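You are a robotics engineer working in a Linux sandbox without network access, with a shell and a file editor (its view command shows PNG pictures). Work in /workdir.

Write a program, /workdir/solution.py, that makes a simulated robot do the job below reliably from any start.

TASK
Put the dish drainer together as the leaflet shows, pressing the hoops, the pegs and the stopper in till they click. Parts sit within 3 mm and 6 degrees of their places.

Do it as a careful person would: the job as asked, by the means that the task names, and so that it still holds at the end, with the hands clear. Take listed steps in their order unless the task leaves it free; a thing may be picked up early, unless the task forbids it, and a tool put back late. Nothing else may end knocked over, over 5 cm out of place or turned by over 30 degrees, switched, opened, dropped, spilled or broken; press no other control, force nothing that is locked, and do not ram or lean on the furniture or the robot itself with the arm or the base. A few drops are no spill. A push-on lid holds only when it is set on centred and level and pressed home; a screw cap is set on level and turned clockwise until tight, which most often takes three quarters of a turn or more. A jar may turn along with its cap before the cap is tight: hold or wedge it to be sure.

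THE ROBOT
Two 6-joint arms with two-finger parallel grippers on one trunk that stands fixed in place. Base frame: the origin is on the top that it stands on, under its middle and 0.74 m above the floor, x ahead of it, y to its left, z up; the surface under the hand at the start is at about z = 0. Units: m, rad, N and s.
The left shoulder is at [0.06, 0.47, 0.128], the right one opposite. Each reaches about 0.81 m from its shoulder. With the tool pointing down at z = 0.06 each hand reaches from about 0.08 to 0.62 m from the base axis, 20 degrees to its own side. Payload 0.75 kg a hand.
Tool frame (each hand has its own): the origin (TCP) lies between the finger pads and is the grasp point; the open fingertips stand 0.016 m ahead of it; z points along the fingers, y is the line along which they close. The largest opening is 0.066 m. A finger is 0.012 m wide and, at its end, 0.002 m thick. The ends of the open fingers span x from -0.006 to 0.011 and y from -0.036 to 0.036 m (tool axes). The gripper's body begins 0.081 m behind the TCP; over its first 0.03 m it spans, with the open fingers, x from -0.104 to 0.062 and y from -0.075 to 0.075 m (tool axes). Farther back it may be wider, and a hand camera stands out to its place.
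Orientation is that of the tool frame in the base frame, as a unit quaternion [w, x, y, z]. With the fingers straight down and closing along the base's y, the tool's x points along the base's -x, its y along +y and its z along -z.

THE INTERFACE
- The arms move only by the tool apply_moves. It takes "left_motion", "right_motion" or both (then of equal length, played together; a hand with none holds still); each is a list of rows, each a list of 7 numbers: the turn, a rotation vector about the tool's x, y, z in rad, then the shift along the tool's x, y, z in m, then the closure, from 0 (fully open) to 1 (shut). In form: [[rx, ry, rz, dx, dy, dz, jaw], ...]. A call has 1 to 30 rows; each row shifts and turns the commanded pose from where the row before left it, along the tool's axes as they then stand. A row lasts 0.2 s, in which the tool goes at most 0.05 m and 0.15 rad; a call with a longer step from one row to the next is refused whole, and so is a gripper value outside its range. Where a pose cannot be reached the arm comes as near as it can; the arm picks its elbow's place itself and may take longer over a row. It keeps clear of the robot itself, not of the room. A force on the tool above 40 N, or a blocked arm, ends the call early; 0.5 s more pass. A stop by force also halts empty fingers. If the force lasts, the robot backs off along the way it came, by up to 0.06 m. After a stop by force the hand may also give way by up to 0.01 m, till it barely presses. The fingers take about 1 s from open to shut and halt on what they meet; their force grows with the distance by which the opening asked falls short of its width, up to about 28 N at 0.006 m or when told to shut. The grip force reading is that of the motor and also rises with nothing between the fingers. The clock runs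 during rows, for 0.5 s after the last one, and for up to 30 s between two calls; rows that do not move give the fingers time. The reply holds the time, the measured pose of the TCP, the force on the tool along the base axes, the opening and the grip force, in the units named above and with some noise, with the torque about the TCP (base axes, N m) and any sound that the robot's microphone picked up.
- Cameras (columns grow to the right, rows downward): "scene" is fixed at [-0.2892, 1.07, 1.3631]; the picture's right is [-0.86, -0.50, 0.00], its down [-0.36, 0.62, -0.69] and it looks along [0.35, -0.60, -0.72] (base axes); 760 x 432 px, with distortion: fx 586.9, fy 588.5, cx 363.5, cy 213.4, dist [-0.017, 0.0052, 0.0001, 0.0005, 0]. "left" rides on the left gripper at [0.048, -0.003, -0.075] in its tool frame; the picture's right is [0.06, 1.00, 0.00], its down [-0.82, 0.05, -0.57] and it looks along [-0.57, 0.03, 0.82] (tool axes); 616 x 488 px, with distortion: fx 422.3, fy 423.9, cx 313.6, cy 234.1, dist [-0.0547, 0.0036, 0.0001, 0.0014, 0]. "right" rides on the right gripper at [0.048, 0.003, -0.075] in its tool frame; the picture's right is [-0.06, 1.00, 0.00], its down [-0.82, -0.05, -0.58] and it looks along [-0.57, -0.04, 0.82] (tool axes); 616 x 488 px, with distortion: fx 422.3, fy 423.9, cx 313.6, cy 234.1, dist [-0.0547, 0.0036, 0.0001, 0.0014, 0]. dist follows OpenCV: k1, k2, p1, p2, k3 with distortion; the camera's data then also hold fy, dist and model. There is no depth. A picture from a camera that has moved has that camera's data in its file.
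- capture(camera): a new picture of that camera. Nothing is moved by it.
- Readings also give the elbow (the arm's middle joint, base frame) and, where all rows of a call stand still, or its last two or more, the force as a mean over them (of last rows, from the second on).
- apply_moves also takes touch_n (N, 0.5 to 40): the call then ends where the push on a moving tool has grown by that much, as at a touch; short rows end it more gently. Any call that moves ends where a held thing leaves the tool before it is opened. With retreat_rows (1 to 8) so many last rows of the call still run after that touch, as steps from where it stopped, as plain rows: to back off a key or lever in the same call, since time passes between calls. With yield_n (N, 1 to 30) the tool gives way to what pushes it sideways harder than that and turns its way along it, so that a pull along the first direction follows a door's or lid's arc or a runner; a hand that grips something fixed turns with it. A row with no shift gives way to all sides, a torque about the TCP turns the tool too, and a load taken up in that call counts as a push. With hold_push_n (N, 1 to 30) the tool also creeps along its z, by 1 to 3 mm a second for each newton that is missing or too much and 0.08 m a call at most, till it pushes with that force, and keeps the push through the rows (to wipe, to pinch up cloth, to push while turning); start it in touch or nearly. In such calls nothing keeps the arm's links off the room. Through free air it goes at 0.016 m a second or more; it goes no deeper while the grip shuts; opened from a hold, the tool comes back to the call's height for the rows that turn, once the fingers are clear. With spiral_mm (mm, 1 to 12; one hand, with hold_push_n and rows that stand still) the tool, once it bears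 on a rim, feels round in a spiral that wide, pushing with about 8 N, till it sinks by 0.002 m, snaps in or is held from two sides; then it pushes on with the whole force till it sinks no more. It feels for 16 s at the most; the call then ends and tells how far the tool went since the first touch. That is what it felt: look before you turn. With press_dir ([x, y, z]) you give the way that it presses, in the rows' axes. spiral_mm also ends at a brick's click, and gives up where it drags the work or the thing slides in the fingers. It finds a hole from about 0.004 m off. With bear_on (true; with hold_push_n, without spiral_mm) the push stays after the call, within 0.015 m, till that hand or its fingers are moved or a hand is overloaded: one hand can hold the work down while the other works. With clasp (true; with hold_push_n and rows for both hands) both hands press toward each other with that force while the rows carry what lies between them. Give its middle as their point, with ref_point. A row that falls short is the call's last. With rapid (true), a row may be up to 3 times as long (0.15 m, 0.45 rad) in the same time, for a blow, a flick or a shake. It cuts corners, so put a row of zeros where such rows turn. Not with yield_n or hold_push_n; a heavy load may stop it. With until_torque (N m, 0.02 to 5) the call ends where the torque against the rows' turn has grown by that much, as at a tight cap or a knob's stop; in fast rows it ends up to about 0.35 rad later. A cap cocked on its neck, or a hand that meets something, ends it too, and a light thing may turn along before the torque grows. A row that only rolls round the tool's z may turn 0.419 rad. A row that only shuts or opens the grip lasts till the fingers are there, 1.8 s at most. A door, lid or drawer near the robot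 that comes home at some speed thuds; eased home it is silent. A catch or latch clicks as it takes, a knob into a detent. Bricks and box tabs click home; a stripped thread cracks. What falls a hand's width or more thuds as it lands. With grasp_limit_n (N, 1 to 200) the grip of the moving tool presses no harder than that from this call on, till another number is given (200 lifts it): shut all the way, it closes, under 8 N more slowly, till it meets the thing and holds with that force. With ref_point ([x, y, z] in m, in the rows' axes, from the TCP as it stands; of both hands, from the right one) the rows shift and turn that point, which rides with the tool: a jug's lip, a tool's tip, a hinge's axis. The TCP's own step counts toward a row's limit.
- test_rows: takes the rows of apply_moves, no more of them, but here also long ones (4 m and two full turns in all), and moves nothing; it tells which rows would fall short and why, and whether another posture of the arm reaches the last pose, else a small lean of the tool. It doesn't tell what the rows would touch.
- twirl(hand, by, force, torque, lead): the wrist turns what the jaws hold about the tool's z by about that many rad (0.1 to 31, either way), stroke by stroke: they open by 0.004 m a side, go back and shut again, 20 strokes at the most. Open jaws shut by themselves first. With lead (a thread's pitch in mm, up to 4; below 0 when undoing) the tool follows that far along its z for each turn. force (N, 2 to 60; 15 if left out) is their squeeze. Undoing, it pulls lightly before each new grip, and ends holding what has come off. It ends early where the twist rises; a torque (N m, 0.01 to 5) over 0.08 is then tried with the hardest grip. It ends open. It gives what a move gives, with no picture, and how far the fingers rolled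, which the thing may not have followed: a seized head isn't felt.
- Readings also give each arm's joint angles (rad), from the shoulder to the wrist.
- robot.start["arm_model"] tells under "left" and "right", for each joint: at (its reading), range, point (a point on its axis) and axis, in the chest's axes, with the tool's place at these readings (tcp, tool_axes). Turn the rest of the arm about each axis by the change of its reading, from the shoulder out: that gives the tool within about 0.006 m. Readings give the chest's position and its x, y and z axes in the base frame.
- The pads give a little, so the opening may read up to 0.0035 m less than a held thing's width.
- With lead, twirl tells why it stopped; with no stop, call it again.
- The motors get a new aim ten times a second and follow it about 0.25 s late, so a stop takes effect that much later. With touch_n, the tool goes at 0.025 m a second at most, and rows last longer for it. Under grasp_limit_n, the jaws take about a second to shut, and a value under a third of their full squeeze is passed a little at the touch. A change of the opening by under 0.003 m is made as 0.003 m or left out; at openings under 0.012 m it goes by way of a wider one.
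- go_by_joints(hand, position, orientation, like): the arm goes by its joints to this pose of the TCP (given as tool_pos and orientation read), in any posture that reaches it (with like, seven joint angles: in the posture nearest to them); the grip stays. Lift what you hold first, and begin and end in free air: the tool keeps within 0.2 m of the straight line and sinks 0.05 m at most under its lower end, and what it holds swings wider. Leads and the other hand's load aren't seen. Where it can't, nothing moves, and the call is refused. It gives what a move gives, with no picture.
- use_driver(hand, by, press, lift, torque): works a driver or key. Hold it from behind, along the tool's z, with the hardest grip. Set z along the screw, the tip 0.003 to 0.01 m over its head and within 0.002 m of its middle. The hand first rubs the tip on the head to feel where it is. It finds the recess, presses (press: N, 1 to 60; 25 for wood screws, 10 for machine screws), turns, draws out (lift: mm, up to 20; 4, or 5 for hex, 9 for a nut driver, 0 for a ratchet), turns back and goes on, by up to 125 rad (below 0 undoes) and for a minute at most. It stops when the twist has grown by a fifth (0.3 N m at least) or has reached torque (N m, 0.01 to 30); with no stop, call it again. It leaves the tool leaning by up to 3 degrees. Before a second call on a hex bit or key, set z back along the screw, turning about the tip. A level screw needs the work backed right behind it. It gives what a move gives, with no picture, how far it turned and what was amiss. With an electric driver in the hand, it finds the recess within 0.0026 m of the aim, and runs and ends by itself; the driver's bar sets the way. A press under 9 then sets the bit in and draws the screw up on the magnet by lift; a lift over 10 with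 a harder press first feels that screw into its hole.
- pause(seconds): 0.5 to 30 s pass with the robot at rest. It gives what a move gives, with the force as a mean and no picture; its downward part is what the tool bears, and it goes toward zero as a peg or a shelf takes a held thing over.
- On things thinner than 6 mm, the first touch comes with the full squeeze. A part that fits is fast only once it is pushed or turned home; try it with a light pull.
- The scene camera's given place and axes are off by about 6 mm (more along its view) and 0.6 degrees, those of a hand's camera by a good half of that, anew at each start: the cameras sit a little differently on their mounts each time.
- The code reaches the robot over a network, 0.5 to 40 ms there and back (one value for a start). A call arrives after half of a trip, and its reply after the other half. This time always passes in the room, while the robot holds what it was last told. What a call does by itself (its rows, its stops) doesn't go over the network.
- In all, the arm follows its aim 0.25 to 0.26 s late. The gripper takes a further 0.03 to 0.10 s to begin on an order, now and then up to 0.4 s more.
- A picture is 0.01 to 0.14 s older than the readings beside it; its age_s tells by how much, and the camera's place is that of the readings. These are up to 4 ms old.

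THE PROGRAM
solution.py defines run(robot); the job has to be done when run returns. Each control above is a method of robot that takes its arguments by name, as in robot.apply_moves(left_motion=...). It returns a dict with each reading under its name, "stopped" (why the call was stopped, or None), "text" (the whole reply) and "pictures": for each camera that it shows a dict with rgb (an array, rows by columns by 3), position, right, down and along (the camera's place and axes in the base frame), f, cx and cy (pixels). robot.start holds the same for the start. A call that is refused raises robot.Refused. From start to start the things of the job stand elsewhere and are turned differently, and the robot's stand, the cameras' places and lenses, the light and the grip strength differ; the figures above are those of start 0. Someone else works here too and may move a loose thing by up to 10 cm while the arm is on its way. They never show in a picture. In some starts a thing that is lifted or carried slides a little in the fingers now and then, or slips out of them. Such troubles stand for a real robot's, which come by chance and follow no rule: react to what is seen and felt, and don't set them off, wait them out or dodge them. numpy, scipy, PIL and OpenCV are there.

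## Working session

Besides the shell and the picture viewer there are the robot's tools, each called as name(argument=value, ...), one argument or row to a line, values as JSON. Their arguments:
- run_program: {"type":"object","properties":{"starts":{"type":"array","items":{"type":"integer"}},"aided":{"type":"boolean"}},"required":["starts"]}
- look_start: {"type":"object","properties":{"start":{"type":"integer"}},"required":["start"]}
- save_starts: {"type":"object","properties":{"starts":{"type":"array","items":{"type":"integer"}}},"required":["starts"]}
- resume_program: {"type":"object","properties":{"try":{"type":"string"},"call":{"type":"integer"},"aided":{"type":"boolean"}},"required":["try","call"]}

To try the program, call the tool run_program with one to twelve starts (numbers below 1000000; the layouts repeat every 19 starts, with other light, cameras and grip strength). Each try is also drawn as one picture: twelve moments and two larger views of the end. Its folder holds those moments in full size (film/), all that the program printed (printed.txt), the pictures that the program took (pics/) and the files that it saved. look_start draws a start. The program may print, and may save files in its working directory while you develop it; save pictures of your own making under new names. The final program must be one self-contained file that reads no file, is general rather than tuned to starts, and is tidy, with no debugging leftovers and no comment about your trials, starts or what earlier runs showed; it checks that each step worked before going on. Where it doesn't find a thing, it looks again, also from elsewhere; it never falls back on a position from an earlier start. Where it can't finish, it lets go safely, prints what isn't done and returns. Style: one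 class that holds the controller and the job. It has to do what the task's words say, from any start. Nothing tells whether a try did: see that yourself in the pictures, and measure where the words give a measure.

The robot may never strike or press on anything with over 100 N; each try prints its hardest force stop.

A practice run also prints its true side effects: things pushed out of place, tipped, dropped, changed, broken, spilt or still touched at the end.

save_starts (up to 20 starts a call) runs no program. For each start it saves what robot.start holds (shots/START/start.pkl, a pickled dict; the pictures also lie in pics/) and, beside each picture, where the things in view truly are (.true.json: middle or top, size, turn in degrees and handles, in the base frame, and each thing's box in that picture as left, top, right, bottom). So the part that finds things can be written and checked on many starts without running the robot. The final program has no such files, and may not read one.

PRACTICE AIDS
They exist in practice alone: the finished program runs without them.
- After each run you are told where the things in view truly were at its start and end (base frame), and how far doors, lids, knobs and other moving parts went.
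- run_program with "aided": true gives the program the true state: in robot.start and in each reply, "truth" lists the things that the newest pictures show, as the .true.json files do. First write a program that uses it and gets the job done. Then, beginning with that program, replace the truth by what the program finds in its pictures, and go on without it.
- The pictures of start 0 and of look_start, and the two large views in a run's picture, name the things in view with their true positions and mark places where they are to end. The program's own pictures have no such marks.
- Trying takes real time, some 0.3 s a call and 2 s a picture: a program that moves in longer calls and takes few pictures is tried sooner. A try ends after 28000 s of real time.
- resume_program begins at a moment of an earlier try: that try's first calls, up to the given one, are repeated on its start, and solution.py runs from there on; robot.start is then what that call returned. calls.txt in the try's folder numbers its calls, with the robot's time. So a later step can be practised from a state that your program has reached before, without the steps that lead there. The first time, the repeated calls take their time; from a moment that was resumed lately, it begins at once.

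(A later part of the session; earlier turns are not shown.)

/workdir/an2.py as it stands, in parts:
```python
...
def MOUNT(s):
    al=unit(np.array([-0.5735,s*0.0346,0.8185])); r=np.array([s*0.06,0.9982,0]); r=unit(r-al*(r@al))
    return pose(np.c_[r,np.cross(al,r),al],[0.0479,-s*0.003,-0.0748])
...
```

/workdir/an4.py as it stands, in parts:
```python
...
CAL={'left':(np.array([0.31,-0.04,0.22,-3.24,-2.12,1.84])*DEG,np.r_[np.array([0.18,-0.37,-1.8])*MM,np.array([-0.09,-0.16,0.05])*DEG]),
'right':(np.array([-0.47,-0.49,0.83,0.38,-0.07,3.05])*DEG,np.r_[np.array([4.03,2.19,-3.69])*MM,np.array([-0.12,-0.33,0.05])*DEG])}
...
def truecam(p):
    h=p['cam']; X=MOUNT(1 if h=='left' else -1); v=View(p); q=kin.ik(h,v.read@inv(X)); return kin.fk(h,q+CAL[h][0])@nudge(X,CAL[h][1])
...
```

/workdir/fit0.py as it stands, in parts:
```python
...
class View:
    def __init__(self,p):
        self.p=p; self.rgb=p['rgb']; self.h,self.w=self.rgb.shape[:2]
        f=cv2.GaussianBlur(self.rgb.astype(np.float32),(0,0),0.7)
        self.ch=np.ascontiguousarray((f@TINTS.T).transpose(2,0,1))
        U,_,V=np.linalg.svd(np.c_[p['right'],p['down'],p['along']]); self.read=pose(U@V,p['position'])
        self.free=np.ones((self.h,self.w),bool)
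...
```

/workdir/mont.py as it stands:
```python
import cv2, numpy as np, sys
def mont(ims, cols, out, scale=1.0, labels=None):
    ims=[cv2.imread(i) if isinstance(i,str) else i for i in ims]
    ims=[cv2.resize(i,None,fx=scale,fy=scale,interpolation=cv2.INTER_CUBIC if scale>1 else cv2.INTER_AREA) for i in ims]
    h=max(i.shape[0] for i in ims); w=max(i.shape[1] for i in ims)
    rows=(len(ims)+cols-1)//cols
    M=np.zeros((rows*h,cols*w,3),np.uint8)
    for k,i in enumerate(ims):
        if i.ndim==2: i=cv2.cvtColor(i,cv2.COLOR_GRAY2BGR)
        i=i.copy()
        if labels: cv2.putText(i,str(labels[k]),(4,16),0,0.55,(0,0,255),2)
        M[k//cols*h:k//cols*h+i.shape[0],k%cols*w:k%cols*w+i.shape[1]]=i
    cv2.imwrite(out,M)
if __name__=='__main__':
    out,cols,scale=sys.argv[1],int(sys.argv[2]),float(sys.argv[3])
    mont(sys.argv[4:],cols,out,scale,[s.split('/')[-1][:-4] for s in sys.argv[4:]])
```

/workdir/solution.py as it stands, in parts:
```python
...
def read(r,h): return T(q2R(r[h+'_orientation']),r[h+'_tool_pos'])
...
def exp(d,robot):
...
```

View /workdir/v/a.png

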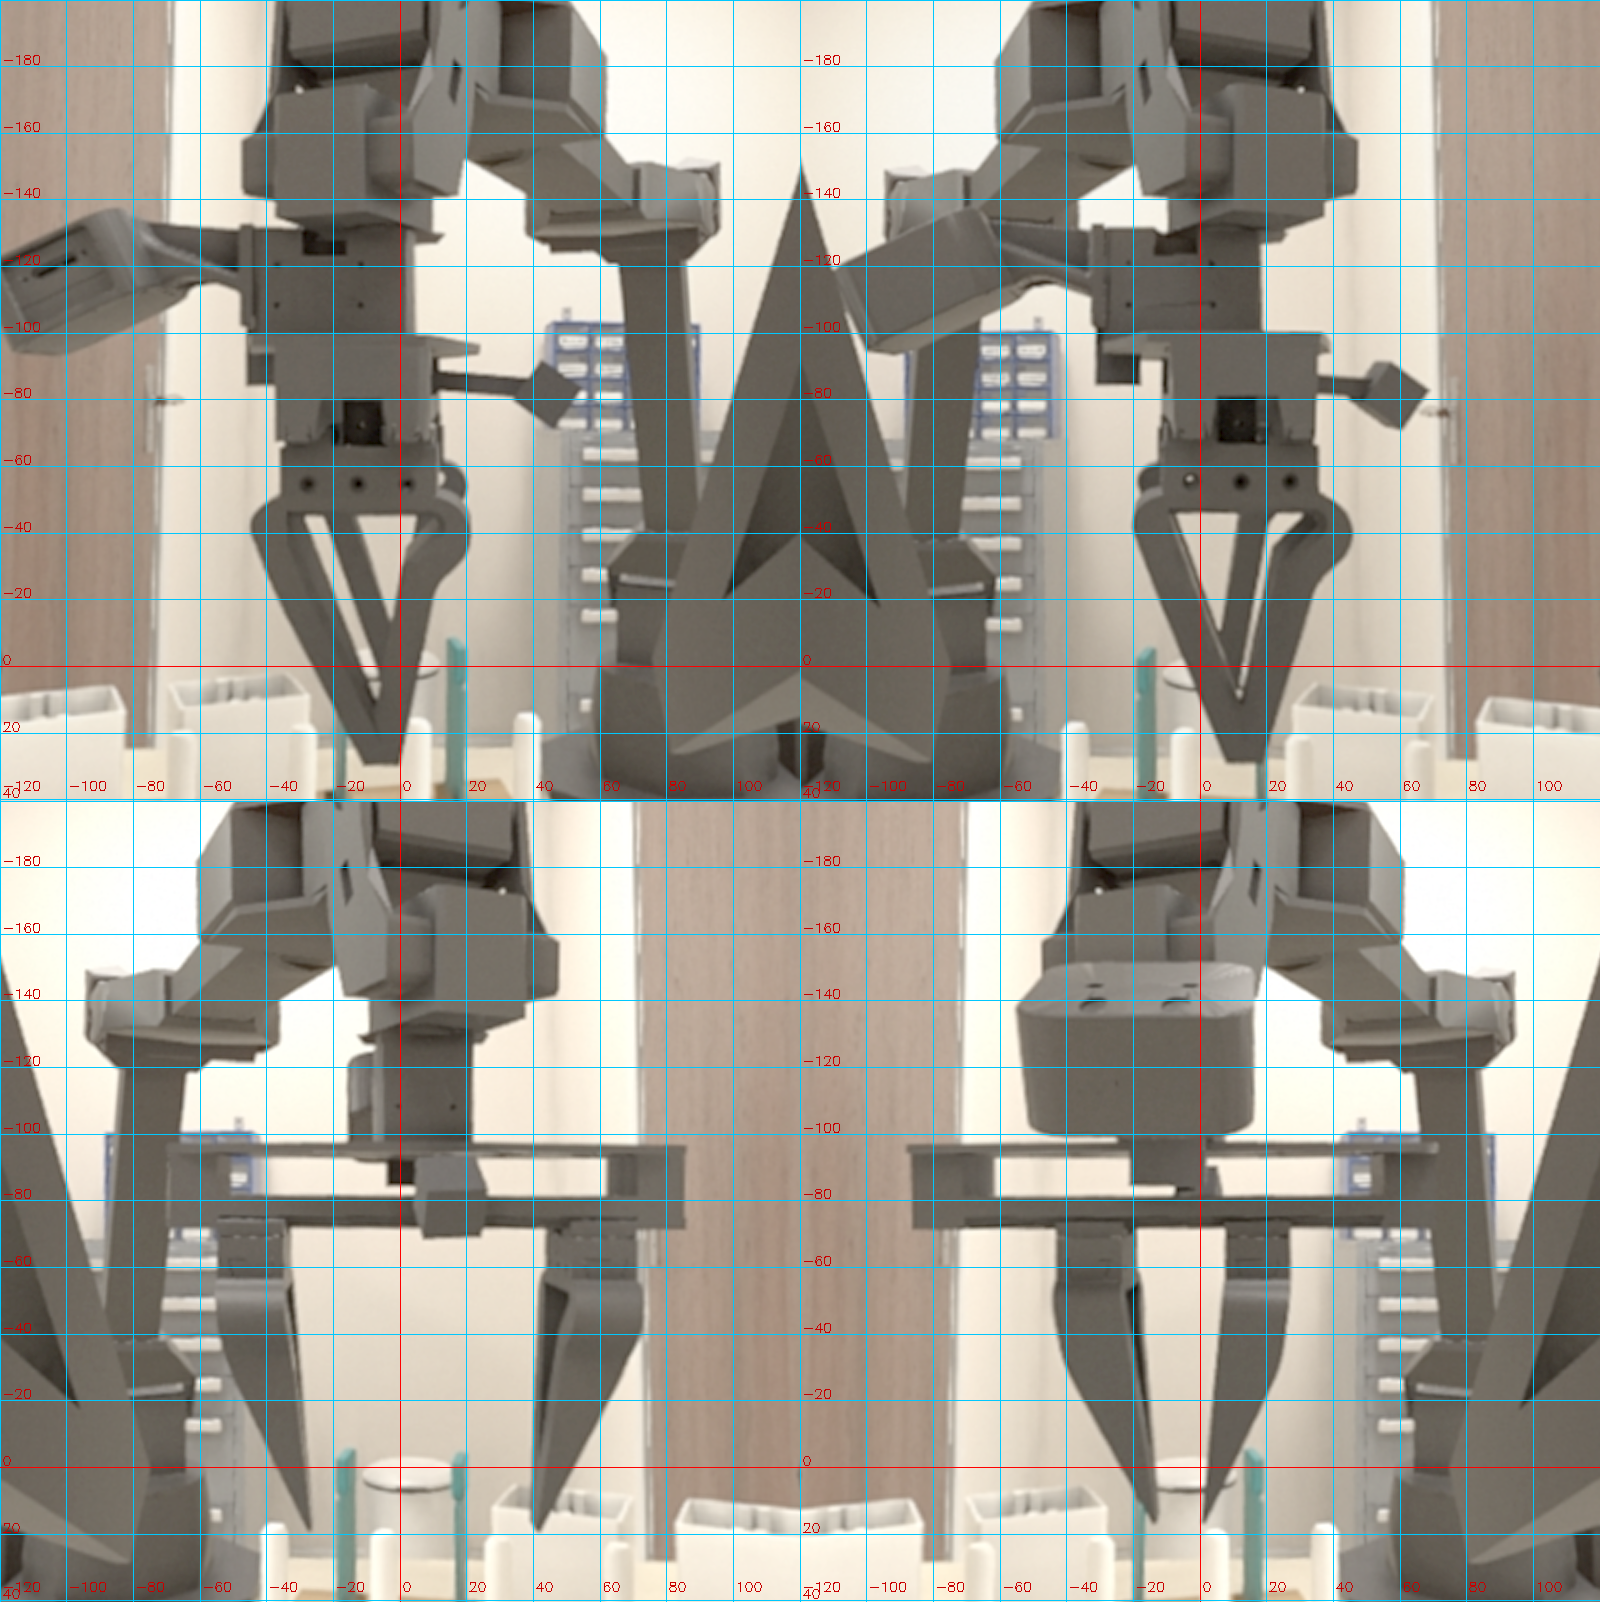

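```bash
cd /workdir; cat > src/a_geo.py <<'EOF'
"""Assembles the dish drainer with two arms and their hand cameras."""

import itertools
from types import SimpleNamespace as Record

import cv2
import numpy as np
from scipy.spatial.transform import Rotation

MM = 1e-3
DEG = np.pi / 180
EX, EY, EZ = np.eye(3)
DOWN = np.diag([-1.0, 1.0, -1.0])
HANDS = ("left", "right")


# ------------------------------------------------------------------ geometry

def mm(*values):
    return np.array(values, float) * MM


def length(v):
    return np.linalg.norm(v, axis=-1)


def unit(v):
    return v / np.maximum(length(v), 1e-12)[..., None]


def rot(v):
    """Rotation matrix of a rotation vector."""
    return cv2.Rodrigues(np.array(v, float))[0]


def rotvec(R):
    return Rotation.from_matrix(R).as_rotvec()


def pose(R=None, p=None):
    M = np.eye(4)
    if R is not None:
        M[:3, :3] = R
    if p is not None:
        M[:3, 3] = p
    return M


def shift(p):
    return pose(p=p)


def upright(x, y, z, yaw):
    return pose(rot(EZ * yaw), (x, y, z))


def inv(M):
    return pose(M[:3, :3].T, -M[:3, :3].T @ M[:3, 3])


def at(M, P):
    return np.asarray(P, float) @ M[:3, :3].T + M[:3, 3]


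def yaw_of(M):
    return np.arctan2(M[1, 0] - M[0, 1], M[0, 0] + M[1, 1])


def tilt_of(M):
    return np.arccos(np.clip(M[2, 2], -1, 1))


def wrap(a, period=2 * np.pi):
    return (a + period / 2) % period - period / 2


def nudge(M, d):
    """M moved by d[:3] and turned about its own origin by d[3:], both in the outer axes."""
    return pose(rot(d[3:]) @ M[:3, :3], M[:3, 3] + d[:3])


def gap(A, B):
    """The nudge that takes B to A."""
    return np.r_[A[:3, 3] - B[:3, 3], rotvec(A[:3, :3] @ B[:3, :3].T)]


def turn_onto(a, b):
    """The smallest rotation that takes direction a to direction b."""
    c = np.cross(a, b)
    axis = unit(c) if length(c) > 1e-9 else unit(np.cross(a, (0.6, 0.64, 0.48)))
    return rot(axis * np.arctan2(length(c), np.dot(a, b)))


def stiffness(position, angle):
    """Information matrix of a pose with these spreads (m and rad; one value or three)."""
    return np.diag(np.r_[np.ones(3) * position, np.ones(3) * angle] ** -2.0)


# ------------------------------------------------------------------ the arms

SHOULDER = {"left": np.array([0.06, 0.47, 0.128]), "right": np.array([0.06, -0.47, 0.128])}
UPPER_ARM, FOREARM, WRIST = np.array([0.06, 0.0, 0.3]), 0.3, 0.1997
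JOINT_LOW = np.array([-2.9, -1.7, 0.42, -2.6, 0.3, -2.88])
JOINT_HIGH = np.array([2.9, 1.15, 2.95, 2.6, 2.1, 2.88])


def about_y(a):
    c, s = np.cos(a), np.sin(a)
    return np.array([[c, 0, s], [0, 1, 0], [-s, 0, c]])


def about_z(a):
    c, s = np.cos(a), np.sin(a)
    return np.array([[c, -s, 0], [s, c, 0], [0, 0, 1]])


def chain(hand, q):
    """The tool's pose, the six joint axes and a point on each."""
    waist = about_z(q[0])
    elbow = SHOULDER[hand] + waist @ about_y(q[1]) @ UPPER_ARM
    fore = waist @ about_y(q[1] + q[2])
    wrist = elbow + FOREARM * fore[:, 2]
    bent = fore @ about_z(q[3]) @ about_y(q[4])
    axes = np.array([EZ, waist[:, 1], waist[:, 1], fore[:, 2], bent[:, 1], bent[:, 2]])
    points = np.array([SHOULDER[hand]] * 2 + [elbow] + [wrist] * 3)
    return pose(bent @ about_z(q[5]), wrist + WRIST * bent[:, 2]), axes, points


def tool_at(hand, q):
    return chain(hand, q)[0]


def jacobian(hand, q, point):
    """Nudge of a frame at `point` that rides on the tool, for each joint's turn."""
    _, axes, points = chain(hand, q)
    return np.c_[np.cross(axes, point - points), axes].T


def solve_joints(hand, M):
    """Joint angles for a tool pose; the arm is stretched toward a pose beyond its reach."""
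    w = M[:3, 3] - WRIST * M[:3, 2] - SHOULDER[hand]
    upper, crank = length(UPPER_ARM), np.arctan2(UPPER_ARM[0], UPPER_ARM[2])
    bend = np.arccos(np.clip((w @ w - upper ** 2 - FOREARM ** 2) / (2 * upper * FOREARM), -1, 1))
    waist = np.arctan2(w[1], w[0])
    lean = (np.arctan2(np.hypot(w[0], w[1]), w[2]) - crank
            - np.arctan2(FOREARM * np.sin(bend), upper + FOREARM * np.cos(bend)))
    W = (about_z(waist) @ about_y(lean + bend + crank)).T @ M[:3, :3]
    return np.array([waist, lean, bend + crank, np.arctan2(W[1, 2], W[0, 2]),
                     np.arccos(np.clip(W[2, 2], -1, 1)), np.arctan2(W[2, 1], -W[2, 0])])


def joint_room(q):
    """How far the joints are from their limits; below zero they are beyond."""
    return min((q - JOINT_LOW).min(), (JOINT_HIGH - q).min())
EOF
cat > src/b_shape.py <<'EOF'


# ------------------------------------------------------------------ shapes
# A shape is a set of edge points, which the cameras look for, and of solids (boxes and
# cylinders), which hide edges and which the hands keep clear of.

GREY, WHITE, RED, TEAL, ORANGE = range(5)
TINTS = np.array([[0.3, 0.45, 0.25], [-0.3, 0.2, 1.1], [1.0, -1.0, 0.0],
                  [-1.3, 0.6, 0.7], [1.1, -0.7, -0.4]], np.float32)


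def points(P, tangent, face, other_face, inside, tint, radius=0.0):
    """Edge points between two faces; `inside` is 1 where the thing is brighter in the tint
    than what lies around it and -1 where it is darker. With a second face the edge counts
    only as an outline; with a radius the points lie on the axis of a round bar."""
    rows = np.zeros((len(P), 15))
    rows[:, :3], rows[:, 3:6], rows[:, 6:9], rows[:, 9:12] = P, tangent, face, other_face
    rows[:, 12:] = inside, tint, radius
    return [("edge", rows)]


def between(a, b, n):
    return a + np.outer((np.arange(n) + 0.5) / max(n, 1), b - a)


def box(lo, hi):
    return [("solid", (shift((lo + hi) / 2), np.abs(hi - lo) / 2, False))]


def tube(a, b, radius):
    half = np.array([radius, radius, length(b - a) / 2])
    return [("solid", (pose(turn_onto(EZ, unit(b - a)), (a + b) / 2), half, True))]


def ring(centre, radius, n, inside, tint, face=0 * EZ):
    a = (np.arange(n) + 0.5) * 2 * np.pi / n
    out = np.c_[np.cos(a), np.sin(a), 0 * a]
    return points(centre + radius * out, np.cross(EZ, out), out, face, inside, tint)


def bar(a, b, radius, n, inside, tint):
    """A round bar with its two outlines."""
    P, along = between(a, b, n), unit(b - a)
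    return (points(P, along, 0, 0, inside, tint, radius)
            + points(P, -along, 0, 0, inside, tint, radius) + tube(a, b, radius))


def frame(centre, half, n, inside, tint, face=0 * EZ, cut=1 * MM):
    """A level rectangle, less `cut` at the corners; n points along x and along y."""
    items = []
    for k, side in itertools.product((0, 1), (1, -1)):
        out, along = side * np.eye(3)[k], np.eye(3)[1 - k]
        middle, reach = centre + out * half[k], along * (half[1 - k] - cut)
        items += points(between(middle - reach, middle + reach, n[1 - k]), along, out, face,
                        inside, tint)
    return items


def outline(lo, hi, n, inside, tint, bevel=0.0):
    """The twelve edges of a box; n points along x, y and z."""
    items, centre, half, E = [], (lo + hi) / 2, (hi - lo) / 2, np.eye(3)
    for k, s, t in itertools.product(range(3), (1, -1), (1, -1)):
        i, j = (k + 1) % 3, (k + 2) % 3
        middle = centre + s * E[i] * (half[i] - bevel) + t * E[j] * (half[j] - bevel)
        reach = E[k] * (half[k] - 2 * bevel)
        items += points(between(middle - reach, middle + reach, n[k]), E[k], s * E[i], t * E[j],
                        inside, tint)
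    return items


def walls(centre, half, height, thick):
    """The four walls of an open box that stands on `centre`."""
    items = []
    for k, side in itertools.product((0, 1), (1, -1)):
        lo, hi = np.r_[-half, 0.0], np.r_[half, height]
        lo[k], hi[k] = side * half[k], side * (half[k] - thick)
        items += box(centre + lo, centre + hi)
    return items


def shape(items, plain=False):
    """A plain shape is of one colour, so that its edges do not show against itself."""
    solids = [item for kind, item in items if kind == "solid"]
    edges = [item for kind, item in items if kind == "edge"]
    return Record(edges=np.vstack([np.zeros((0, 15))] + edges), plain=plain,
                  poses=np.array([s[0] for s in solids]).reshape(-1, 4, 4),
                  half=np.array([s[1] for s in solids]).reshape(-1, 3),
                  round=np.array([s[2] for s in solids], bool))


def gather(things):
    """The solids of (shape, pose) pairs as one shape."""
    things = list(things) + [(shape([]), np.eye(4))]
    return Record(poses=np.concatenate([M @ s.poses for s, M in things]),
                  half=np.concatenate([s.half for s, _ in things]),
                  round=np.concatenate([s.round for s, _ in things]))


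def in_solids(solids, P):
    """The points in each solid's own frame: solids by points by 3."""
    return (P[None] - solids.poses[:, None, :3, 3]) @ solids.poses[:, :3, :3]


def distances(solids, P):
    """Each point's distance from the nearest solid; below zero it is inside."""
    if not len(solids.half):
        return np.full(len(P), 1.0)
    L = np.abs(in_solids(solids, P))
    L[solids.round, :, 0] = length(L[solids.round, :, :2])
    L -= solids.half[:, None]
    L[solids.round, :, 1] = -1
    return (length(np.maximum(L, 0)) + np.minimum(L.max(2), 0)).min(0)


def hidden(solids, eye, P, grow):
    """Which of the points the solids, grown by `grow`, hide from the eye."""
    if not len(solids.half) or not len(P):
        return np.zeros(len(P), bool)
    o = in_solids(solids, eye[None])
    d = (P - eye)[None] @ solids.poses[:, :3, :3]
    d[np.abs(d) < 1e-9] = 1e-9
    half = np.maximum(solids.half + grow, 1e-5)[:, None]
    t0, t1 = (-half - o) / d, (half - o) / d
    near, far = np.minimum(t0, t1).max(2), np.maximum(t0, t1).min(2)
    k = solids.round
    a, b = np.sum(d[k, :, :2] ** 2, 2), np.sum(d[k, :, :2] * o[k, :, :2], 2)
    root = np.sqrt(np.maximum(b * b - a * (np.sum(o[k, :, :2] ** 2, 2) - half[k, :, 0] ** 2), 0))
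    near[k], far[k] = np.maximum(near[k], (-b - root) / a), np.minimum(far[k], (-b + root) / a)
    return ((near < far) & (near < 1) & (far > 0)).any(0)


def edges_from(form, eye):
    """Edge points and outward directions for an eye in the shape's frame, and which count."""
    E = form.edges
    P, out = E[:, :3].copy(), E[:, 6:9] + E[:, 9:12]
    w = eye - P
    counts = np.sum(w * E[:, 6:9], 1) * np.sum(w * E[:, 9:12], 1) <= 0
    k = E[:, 14] > 0
    along, radius = E[k, 3:6], E[k, 14:]
    w = w[k] - np.sum(w[k] * along, 1, keepdims=True) * along
    ratio = np.minimum(radius / np.maximum(length(w), 1e-9)[:, None], 0.99)
    out[k] = ratio * unit(w) + np.sqrt(1 - ratio ** 2) * np.cross(along, unit(w))
    P[k] += radius * out[k]
    return P, out, counts


def visible_edges(form, eye, among=None):
    """Numbers, places and outward directions of the edge points that show from the eye."""
    P, out, counts = edges_from(form, eye)
    k = np.flatnonzero(counts if among is None else counts & among(P))
    if form.plain:
        ray = unit(P[k] - eye)
        aside = unit(out[k] - np.sum(out[k] * ray, 1, keepdims=True) * ray)
        k = k[~hidden(form, eye, P[k] + 1.2 * MM * aside + 0.2 * ray, 0.0)]
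    else:
        k = k[~hidden(form, eye, P[k], -0.5 * MM)]
    return k, P[k], out[k]
EOF
cat > src/c_parts.py <<'EOF'


# ------------------------------------------------------------------ the kit
# The base's frame: x along its rails toward the pockets, y toward the pegs, z up.

PEG_SOCKETS = [mm(-145 + 66 * i, 85, 31.7) for i in range(4)]
HOOP_SOCKETS = [mm(-150 + 35 * i, -50, 30.7) for i in range(7)]
DRAIN = mm(135, 93, 13.3)
POCKETS = [mm(133.3, 13, 5), mm(133.3, -77.2, 5)]
POCKET_TOP = 36 * MM
BASE_HALF = mm(180, 130)


def socket(top, foot, radius, bore, n):
    return (tube(np.r_[top[:2], foot], top - mm(0, 0, 2), radius)
            + ring(top, radius, n + 4, 1, GREY) + ring(top - mm(0, 0, 1.3), bore, n, -1, GREY))


def base_shape():
    items = []
    for first, last, y in ((-167.1, 75.1, 85), (-165, 75, 0), (-165, 75, -100)):
        centre, half = mm((first + last) / 2, y, 0), mm((last - first) / 2, 7.45)
        items += box(centre - np.r_[half, 0], centre + np.r_[half, 16.8 * MM])
        items += frame(centre + mm(0, 0, 16.8), half, (28, 2), -1, GREY, EZ)
        items += frame(centre + mm(0, 0, 5.2), half, (28, 2), -1, GREY, -EZ)
    for top in PEG_SOCKETS:
        items += socket(top, 16 * MM, 7.3 * MM, 4.12 * MM, 12)
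    for top, side in itertools.product(HOOP_SOCKETS, (50, -50)):
        items += socket(top + mm(0, side, 0), 16 * MM, 6.9 * MM, 3.07 * MM, 10)
    items += socket(DRAIN, 0, 14.5 * MM, 9.03 * MM, 20)
    for floor in POCKETS:
        items += walls(floor, mm(30.9, 39.5), POCKET_TOP - floor[2], 2 * MM)
        items += frame(floor + mm(0, 0, 31), mm(30.9, 39.5), (8, 10), -1, GREY, EZ)
        items += frame(floor + mm(0, 0, 0.2), mm(30.9, 39.5), (8, 10), -1, GREY, -EZ)
        items += frame(floor + mm(0, 0, 0.2), mm(28.9, 37.5), (8, 10), 1, GREY)
    items += frame(mm(0, 0, 22), mm(177.4, 127.3), (24, 18), -1, GREY, cut=20 * MM)
    items += walls(mm(0, 0, 0), BASE_HALF, 21.5 * MM, 2.2 * MM)
    return shape(items + box(np.r_[-BASE_HALF, 0], np.r_[BASE_HALF, 4.5 * MM]))


BASE = base_shape()
EOF
cat > src/d_vision.py <<'EOF'


# ------------------------------------------------------------------ pictures

FINGER = [mm(-3, -1, 18, 8, -1, 18, -3, 3, 18, 8, 3, 18,
             -28, 4, -40, 17, 3, -22, -28, 30, -40, 21, 23, -22),
          mm(17, 3, -22, 21, 23, -22, 31, 4, -32, 31, 28, -32, 30, 4, -48, 30, 31, -48,
             -28, 4, -40, -28, 30, -40, -20, 4, -62, -20, 31, -62, 22, 4, -62, 22, 31, -62)]
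BINS = 16


def camera_pose(picture):
    U, _, V = np.linalg.svd(np.c_[picture["right"], picture["down"], picture["along"]])
    return pose(U @ V, picture["position"])


def make_view(picture, cam):
    """A picture prepared for measuring, with the camera's pose `cam`."""
    rgb = np.asarray(picture["rgb"])
    smooth = cv2.GaussianBlur(rgb.astype(np.float32), (0, 0), 0.7)
    return Record(rgb=rgb, smooth=smooth, tints=[smooth @ t for t in TINTS], cam=cam, maps={},
                  focal=np.array([picture["f"], picture.get("fy", picture["f"])]),
                  centre=np.array([picture["cx"], picture["cy"]]),
                  dist=np.array(picture.get("dist", np.zeros(5)), float),
                  size=np.array(rgb.shape[1::-1]), free=np.ones(rgb.shape[:2], bool))


def moved_view(view, cam):
    return Record(**{**vars(view), "cam": cam})


def project(view, P):
    """Pixels of points; those behind the camera fall far outside the picture."""
    C = (P - view.cam[:3, 3]) @ view.cam[:3, :3]
    z = np.maximum(C[..., 2], 1e-3)
    x, y = C[..., 0] / z, C[..., 1] / z
    k1, k2, p1, p2, k3 = view.dist
    r2 = np.minimum(x * x + y * y, 2.0)
    g = 1 + r2 * (k1 + r2 * (k2 + r2 * k3))
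    cross = 2 * np.clip(x * y, -1, 1)
    uv = np.stack([x * g + p1 * cross + p2 * (r2 + 2 * np.minimum(x * x, 2)),
                   y * g + p2 * cross + p1 * (r2 + 2 * np.minimum(y * y, 2))], -1)
    return np.where(C[..., 2:] > 5e-3, uv * view.focal + view.centre, -1e4)


def rays(view, uv):
    """Directions in which the pixels look."""
    K = np.r_[np.c_[np.diag(view.focal), view.centre], [EZ]]
    xy = cv2.undistortPoints(np.reshape(uv, (-1, 1, 2)).astype(float), K, view.dist)[:, 0]
    return unit(np.c_[xy, np.ones(len(xy))] @ view.cam[:3, :3].T)


def in_picture(view, uv, margin=3):
    """Which pixels lie in the picture and are not covered by the fingers."""
    inside = ((uv > margin) & (uv < view.size - 1 - margin)).all(-1)
    ij = np.where(inside[..., None], uv, 0).round().astype(int)
    return inside & view.free[ij[..., 1], ij[..., 0]]


def cover_fingers(view, mount, opening, margin):
    """Marks the pixels that the hand's own fingers cover."""
    mask = np.zeros(view.free.shape, np.uint8)
    for piece, side in itertools.product(FINGER, (1, -1)):
        P = (piece.reshape(-1, 3) + EY * opening / 2) * (1, side, 1)
        uv = project(moved_view(view, mount), P)
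        uv = np.clip(uv[uv[:, 0] > -9e3], -4e3, 4e3)
        cv2.fillConvexPoly(mask, cv2.convexHull(uv.round().astype(np.int32)), 1)
    disc = cv2.getStructuringElement(cv2.MORPH_ELLIPSE, (2 * margin + 1,) * 2)
    view.free = cv2.dilate(mask, disc) == 0


def edge_pixels(view, form, k, M, P, out):
    """Pixels of the edge points and the picture's normals there, toward the brighter side."""
    R, P = M[..., :3, :3].swapaxes(-1, -2), P @ M[..., :3, :3].swapaxes(-1, -2) + M[..., None, :3, 3]
    uv = project(view, P)
    normal = unit(project(view, P + 1e-4 * form.edges[k, 3:6] @ R) - uv)[..., ::-1] * (1, -1)
    side = np.sum((project(view, P + 1e-4 * out @ R) - uv) * normal, -1) * form.edges[k, 12]
    return P, uv, normal * np.where(side > 0, -1, 1)[..., None]


def samples(view, form, M, around=None):
    """The numbers of the edge points of a shape at pose M that the view can see."""
    k, P, _ = visible_edges(form, at(inv(M), view.cam[:3, 3]),
                            lambda P: in_picture(view, project(view, at(M, P))))
    if around is not None:
        k = k[~hidden(around, view.cam[:3, 3], at(M, P), 1 * MM)]
    return k


def measure(view, form, k, M, reach):
    """How far, in pixels, the picture's edges lie from the shape's, and how strong they are."""
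    P, out, _ = edges_from(form, at(inv(M), view.cam[:3, 3]))
    P, uv, normal = edge_pixels(view, form, k, M, P[k], out[k])
    s = np.arange(-reach - 1.5, reach + 1.6, 0.5)
    grid = (uv[:, None, None] + s[:, None] * normal[:, None, None]
            + np.array([-1, 0, 1])[:, None, None] * (normal[:, ::-1] * (1, -1))[:, None, None])
    profile, tints = np.zeros((len(k), len(s))), form.edges[k, 13].astype(int)
    for tint in np.unique(tints):
        strip = grid[tints == tint].reshape(-1, len(s), 2).astype(np.float32)
        values = cv2.remap(view.tints[tint], strip, None, cv2.INTER_CUBIC,
                           borderMode=cv2.BORDER_REPLICATE)
        profile[tints == tint] = values.reshape(-1, 3, len(s)).mean(1)
    slope = profile[:, 2:] - profile[:, :-2]
    slope = np.where(form.edges[k, 12:13] == 0, np.abs(slope), slope)
    before, top, after, s = slope[:, :-2], slope[:, 1:-1], slope[:, 2:], s[2:-2]
    merit = np.minimum(top, 12 + 0.15 * top) * np.exp(-(s / reach) ** 2)
    merit *= (top >= before) & (top > after) & (top > 1.5)
    best = np.arange(len(k)), merit.argmax(1)
    bend = np.minimum(before[best] - 2 * top[best] + after[best], -1e-6)
    found = (merit[best] > 0) & in_picture(view, uv, 1)
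    offset = np.where(found, s[best[1]] + 0.25 * (before[best] - after[best]) / bend, 0)
    pull = np.stack([np.sum((project(view, P + 1e-5 * e) - uv) * normal, 1) for e in np.eye(3)], 1)
    pull = pull * found[:, None] / 1e-5
    return offset, top[best] * found, np.c_[pull, np.cross(P - M[:3, 3], pull)]


def fit(views, form, M, prior, around=None, reaches=(8, 5, 3, 2, 2), anchor=None):
    """Fits a shape's pose to the edges in the views, held toward `anchor` by the prior."""
    anchor = M if anchor is None else anchor
    result = Record(pose=M, info=np.zeros((6, 6)), hits=0, share=0.0, count=0)
    for step, reach in enumerate(reaches):
        if step % 2 == 0:
            seen = [(view, samples(view, form, M, around)) for view in views]
        found = [measure(view, form, k, M, reach) for view, k in seen if len(k)]
        if not found:
            return result
        offset, strength, J = (np.concatenate(column) for column in zip(*found))
        trust, d = np.minimum(strength / 10, 1) ** 2, np.zeros(6)
        for scale in (0.7, 0.4, 0.25, 0.25):
            weight = trust / (1 + ((offset - J @ d) / (scale * reach)) ** 2) ** 2
            info = J.T @ (J * weight[:, None])
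            d = np.linalg.solve(info + prior, J.T @ (weight * offset) + prior @ gap(anchor, M))
        M = nudge(M, d)
    good = (strength > 2.5) & (np.abs(offset - J @ d) < 1)
    return Record(pose=M, info=info, hits=int(good.sum()), share=good.mean(), count=len(good))


def edge_maps(view, tint, blur):
    """How much each pixel's surroundings look like an edge of each direction."""
    if (tint, blur) not in view.maps:
        image = cv2.GaussianBlur(view.tints[tint], (0, 0), 0.9)
        gx, gy = (cv2.Sobel(image, cv2.CV_32F, *order) / 8 for order in ((1, 0), (0, 1)))
        size = np.hypot(gx, gy) + 1e-3
        weight = size ** 2 / (size ** 2 + (3.5 if tint <= WHITE else 7) ** 2) * view.free
        disc = cv2.getStructuringElement(cv2.MORPH_ELLIPSE, (2 * (blur // 2) + 1,) * 2)
        maps = []
        for a in np.arange(BINS) * 2 * np.pi / BINS:
            along = np.maximum(gx * np.float32(np.cos(a)) + gy * np.float32(np.sin(a)), 0) / size
            spread = cv2.dilate((along ** 2) ** 3 * weight, disc)
            maps.append(cv2.GaussianBlur(spread, (0, 0), 0.5 * blur))
        view.maps[tint, blur] = np.array(maps)
    return view.maps[tint, blur]


def sweep(views, form, turns, places, blur, most=60):
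    """Scores a shape at every pair of a rotation and a place: turns by places."""
    total, count = np.zeros((2, len(turns), len(places)))
    for (i, R), view in itertools.product(enumerate(turns), views):
        k, P, out = visible_edges(form, (view.cam[:3, 3] - places.mean(0)) @ R)
        pick = np.unique(np.linspace(0, len(k) - 1, most).astype(int))[:len(k)]
        k, P, out = k[pick], P[pick], out[pick]
        M = np.tile(pose(R), (len(places), 1, 1))
        M[:, :3, 3] = places
        _, uv, normal = edge_pixels(view, form, k, M, P, out)
        inside = in_picture(view, uv)
        u, v = np.where(inside[..., None], uv, 0).round().astype(int).transpose(2, 0, 1)
        b = np.round(np.arctan2(normal[..., 1], normal[..., 0]) * BINS / (2 * np.pi)).astype(int)
        for tint in np.unique(form.edges[k, 13]).astype(int):
            m = form.edges[k, 13] == tint
            value = edge_maps(view, tint, blur)[b[:, m] % BINS, v[:, m], u[:, m]]
            total[i] += (value * inside[:, m]).sum(1)
        count[i] += inside.sum(1)
    return total / (count + 0.25 * most * len(views))


def best_poses(scores, turns, places, n, apart=0.012, angle=15 * DEG):
    """The n best of the swept poses that differ from each other."""
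    chosen = []
    for index in np.argsort(-scores, axis=None)[:60 * n]:
        i, j = np.unravel_index(index, scores.shape)
        if all(length(M[:3, 3] - places[j]) > apart
               or np.trace(M[:3, :3].T @ turns[i]) < 1 + 2 * np.cos(angle) for M in chosen):
            chosen.append(pose(turns[i], places[j]))
        if len(chosen) == n:
            break
    return chosen


def grid(centre, reach, step):
    """Points round `centre`, out to `reach` (one value for x and y, or three)."""
    reach = np.r_[reach, reach, 0] if np.isscalar(reach) else reach
    axes = [c + np.arange(-(r // step), r // step + 0.5) * step for c, r in zip(centre, reach)]
    return np.stack(np.meshgrid(*axes), -1).reshape(-1, 3)
EOF
cat > build.py <<'EOF'
import sys,glob
def lib(): return ''.join(open(f).read() for f in sorted(glob.glob('/workdir/src/*.py')))
if __name__=='__main__':
    s=lib()
    for f in sys.argv[1:]: s+='\n'+open(f).read()
    open('/workdir/solution.py','w').write(s)
EOF
cat > off.py <<'EOF'
import build,pickle,time,json,sys,glob
from mont import mont
for _f in sorted(glob.glob('/workdir/src/*.py')): exec(compile(open(_f).read(),_f,'exec'))
np.set_printoptions(precision=2,suppress=True,linewidth=200)
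def draw(view,things,z=1.5,around=None,crop=None,mask=True,col=(0,255,0),gamma=1):
    src=view.rgb[:,:,::-1]
    if gamma!=1: src=(255*(src/255.)**gamma).astype(np.uint8)
    im=cv2.resize(src,None,fx=z,fy=z,interpolation=cv2.INTER_CUBIC)
    for form,M in things:
        k=samples(view,form,M,around); P,out,_=edges_from(form,at(inv(M),view.cam[:3,3])); _,uv,n=edge_pixels(view,form,k,M,P[k],out[k])
        for u,m in zip(uv,n):
            t=np.array([-m[1],m[0]])*1.0; a=((u-t+0.5)*z-0.5)*16; b=((u+t+0.5)*z-0.5)*16
            cv2.line(im,tuple(a.astype(int).tolist()),tuple(b.astype(int).tolist()),col,1,cv2.LINE_AA,4)
    if mask:
        cs,_=cv2.findContours(cv2.resize((~view.free).astype(np.uint8),im.shape[1::-1],interpolation=cv2.INTER_NEAREST),cv2.RETR_LIST,cv2.CHAIN_APPROX_SIMPLE); cv2.drawContours(im,cs,-1,(255,0,255),1)
    if crop is not None:
        x,y,w,h=[int(c*z) for c in crop]; x=max(0,min(x,im.shape[1]-w)); y=max(0,min(y,im.shape[0]-h)); im=im[y:y+h,x:x+w]
    return im
EOF
cat > t1.py <<'EOF'
from off import *
from an4 import truecam,CAL,MOUNT
L=pickle.load(open('runs/003_start6/log.pkl','rb'))
ims=[]
for p in [p for p in L['pics'] if p['tag']=='jaw'][::2]+[p for p in L['pics'] if p['tag']=='base'][:2]:
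    h=p['cam']; v=make_view(p,truecam(p)); cover_fingers(v,nudge(MOUNT(1 if h=='left' else -1),CAL[h][1]),p['r'][h+'_opening'],1)
    t=time.time(); f=fit([v],BASE,upright(.255,.068,0,82.6*DEG),stiffness(.01,.05),reaches=(12,8,5,3,2,2)); print(f.hits,f.share,time.time()-t,gap(f.pose,upright(.255,.068,0,82.6*DEG))*1e3)
    ims.append(draw(v,[(BASE,f.pose)],1,gamma=.7))
mont(ims,3,'v/a.png')
EOF
python3 t1.py
```

```text
111 0.9024390243902439 0.013339519500732422 [ 0.42  0.38 -0.25 -0.5  -1.97 -0.72]
76 0.9047619047619048 0.010562658309936523 [ 0.46  0.42 -0.29 -1.97 -1.45 -1.51]
62 0.8985507246376812 0.009368658065795898 [ 0.44  0.41 -0.34 -1.25 -5.05 -1.31]
67 0.9305555555555556 0.010823965072631836 [ 0.26  0.39  0.08  2.1  -5.63 -0.14]
71 0.18298969072164947 0.021071672439575195 [  0.13  -0.59  -3.84 -36.43 -45.04   7.91]
124 0.36904761904761907 0.019927024841308594 [  4.4   -1.78  -4.75  25.42 -29.95  -4.22]
```

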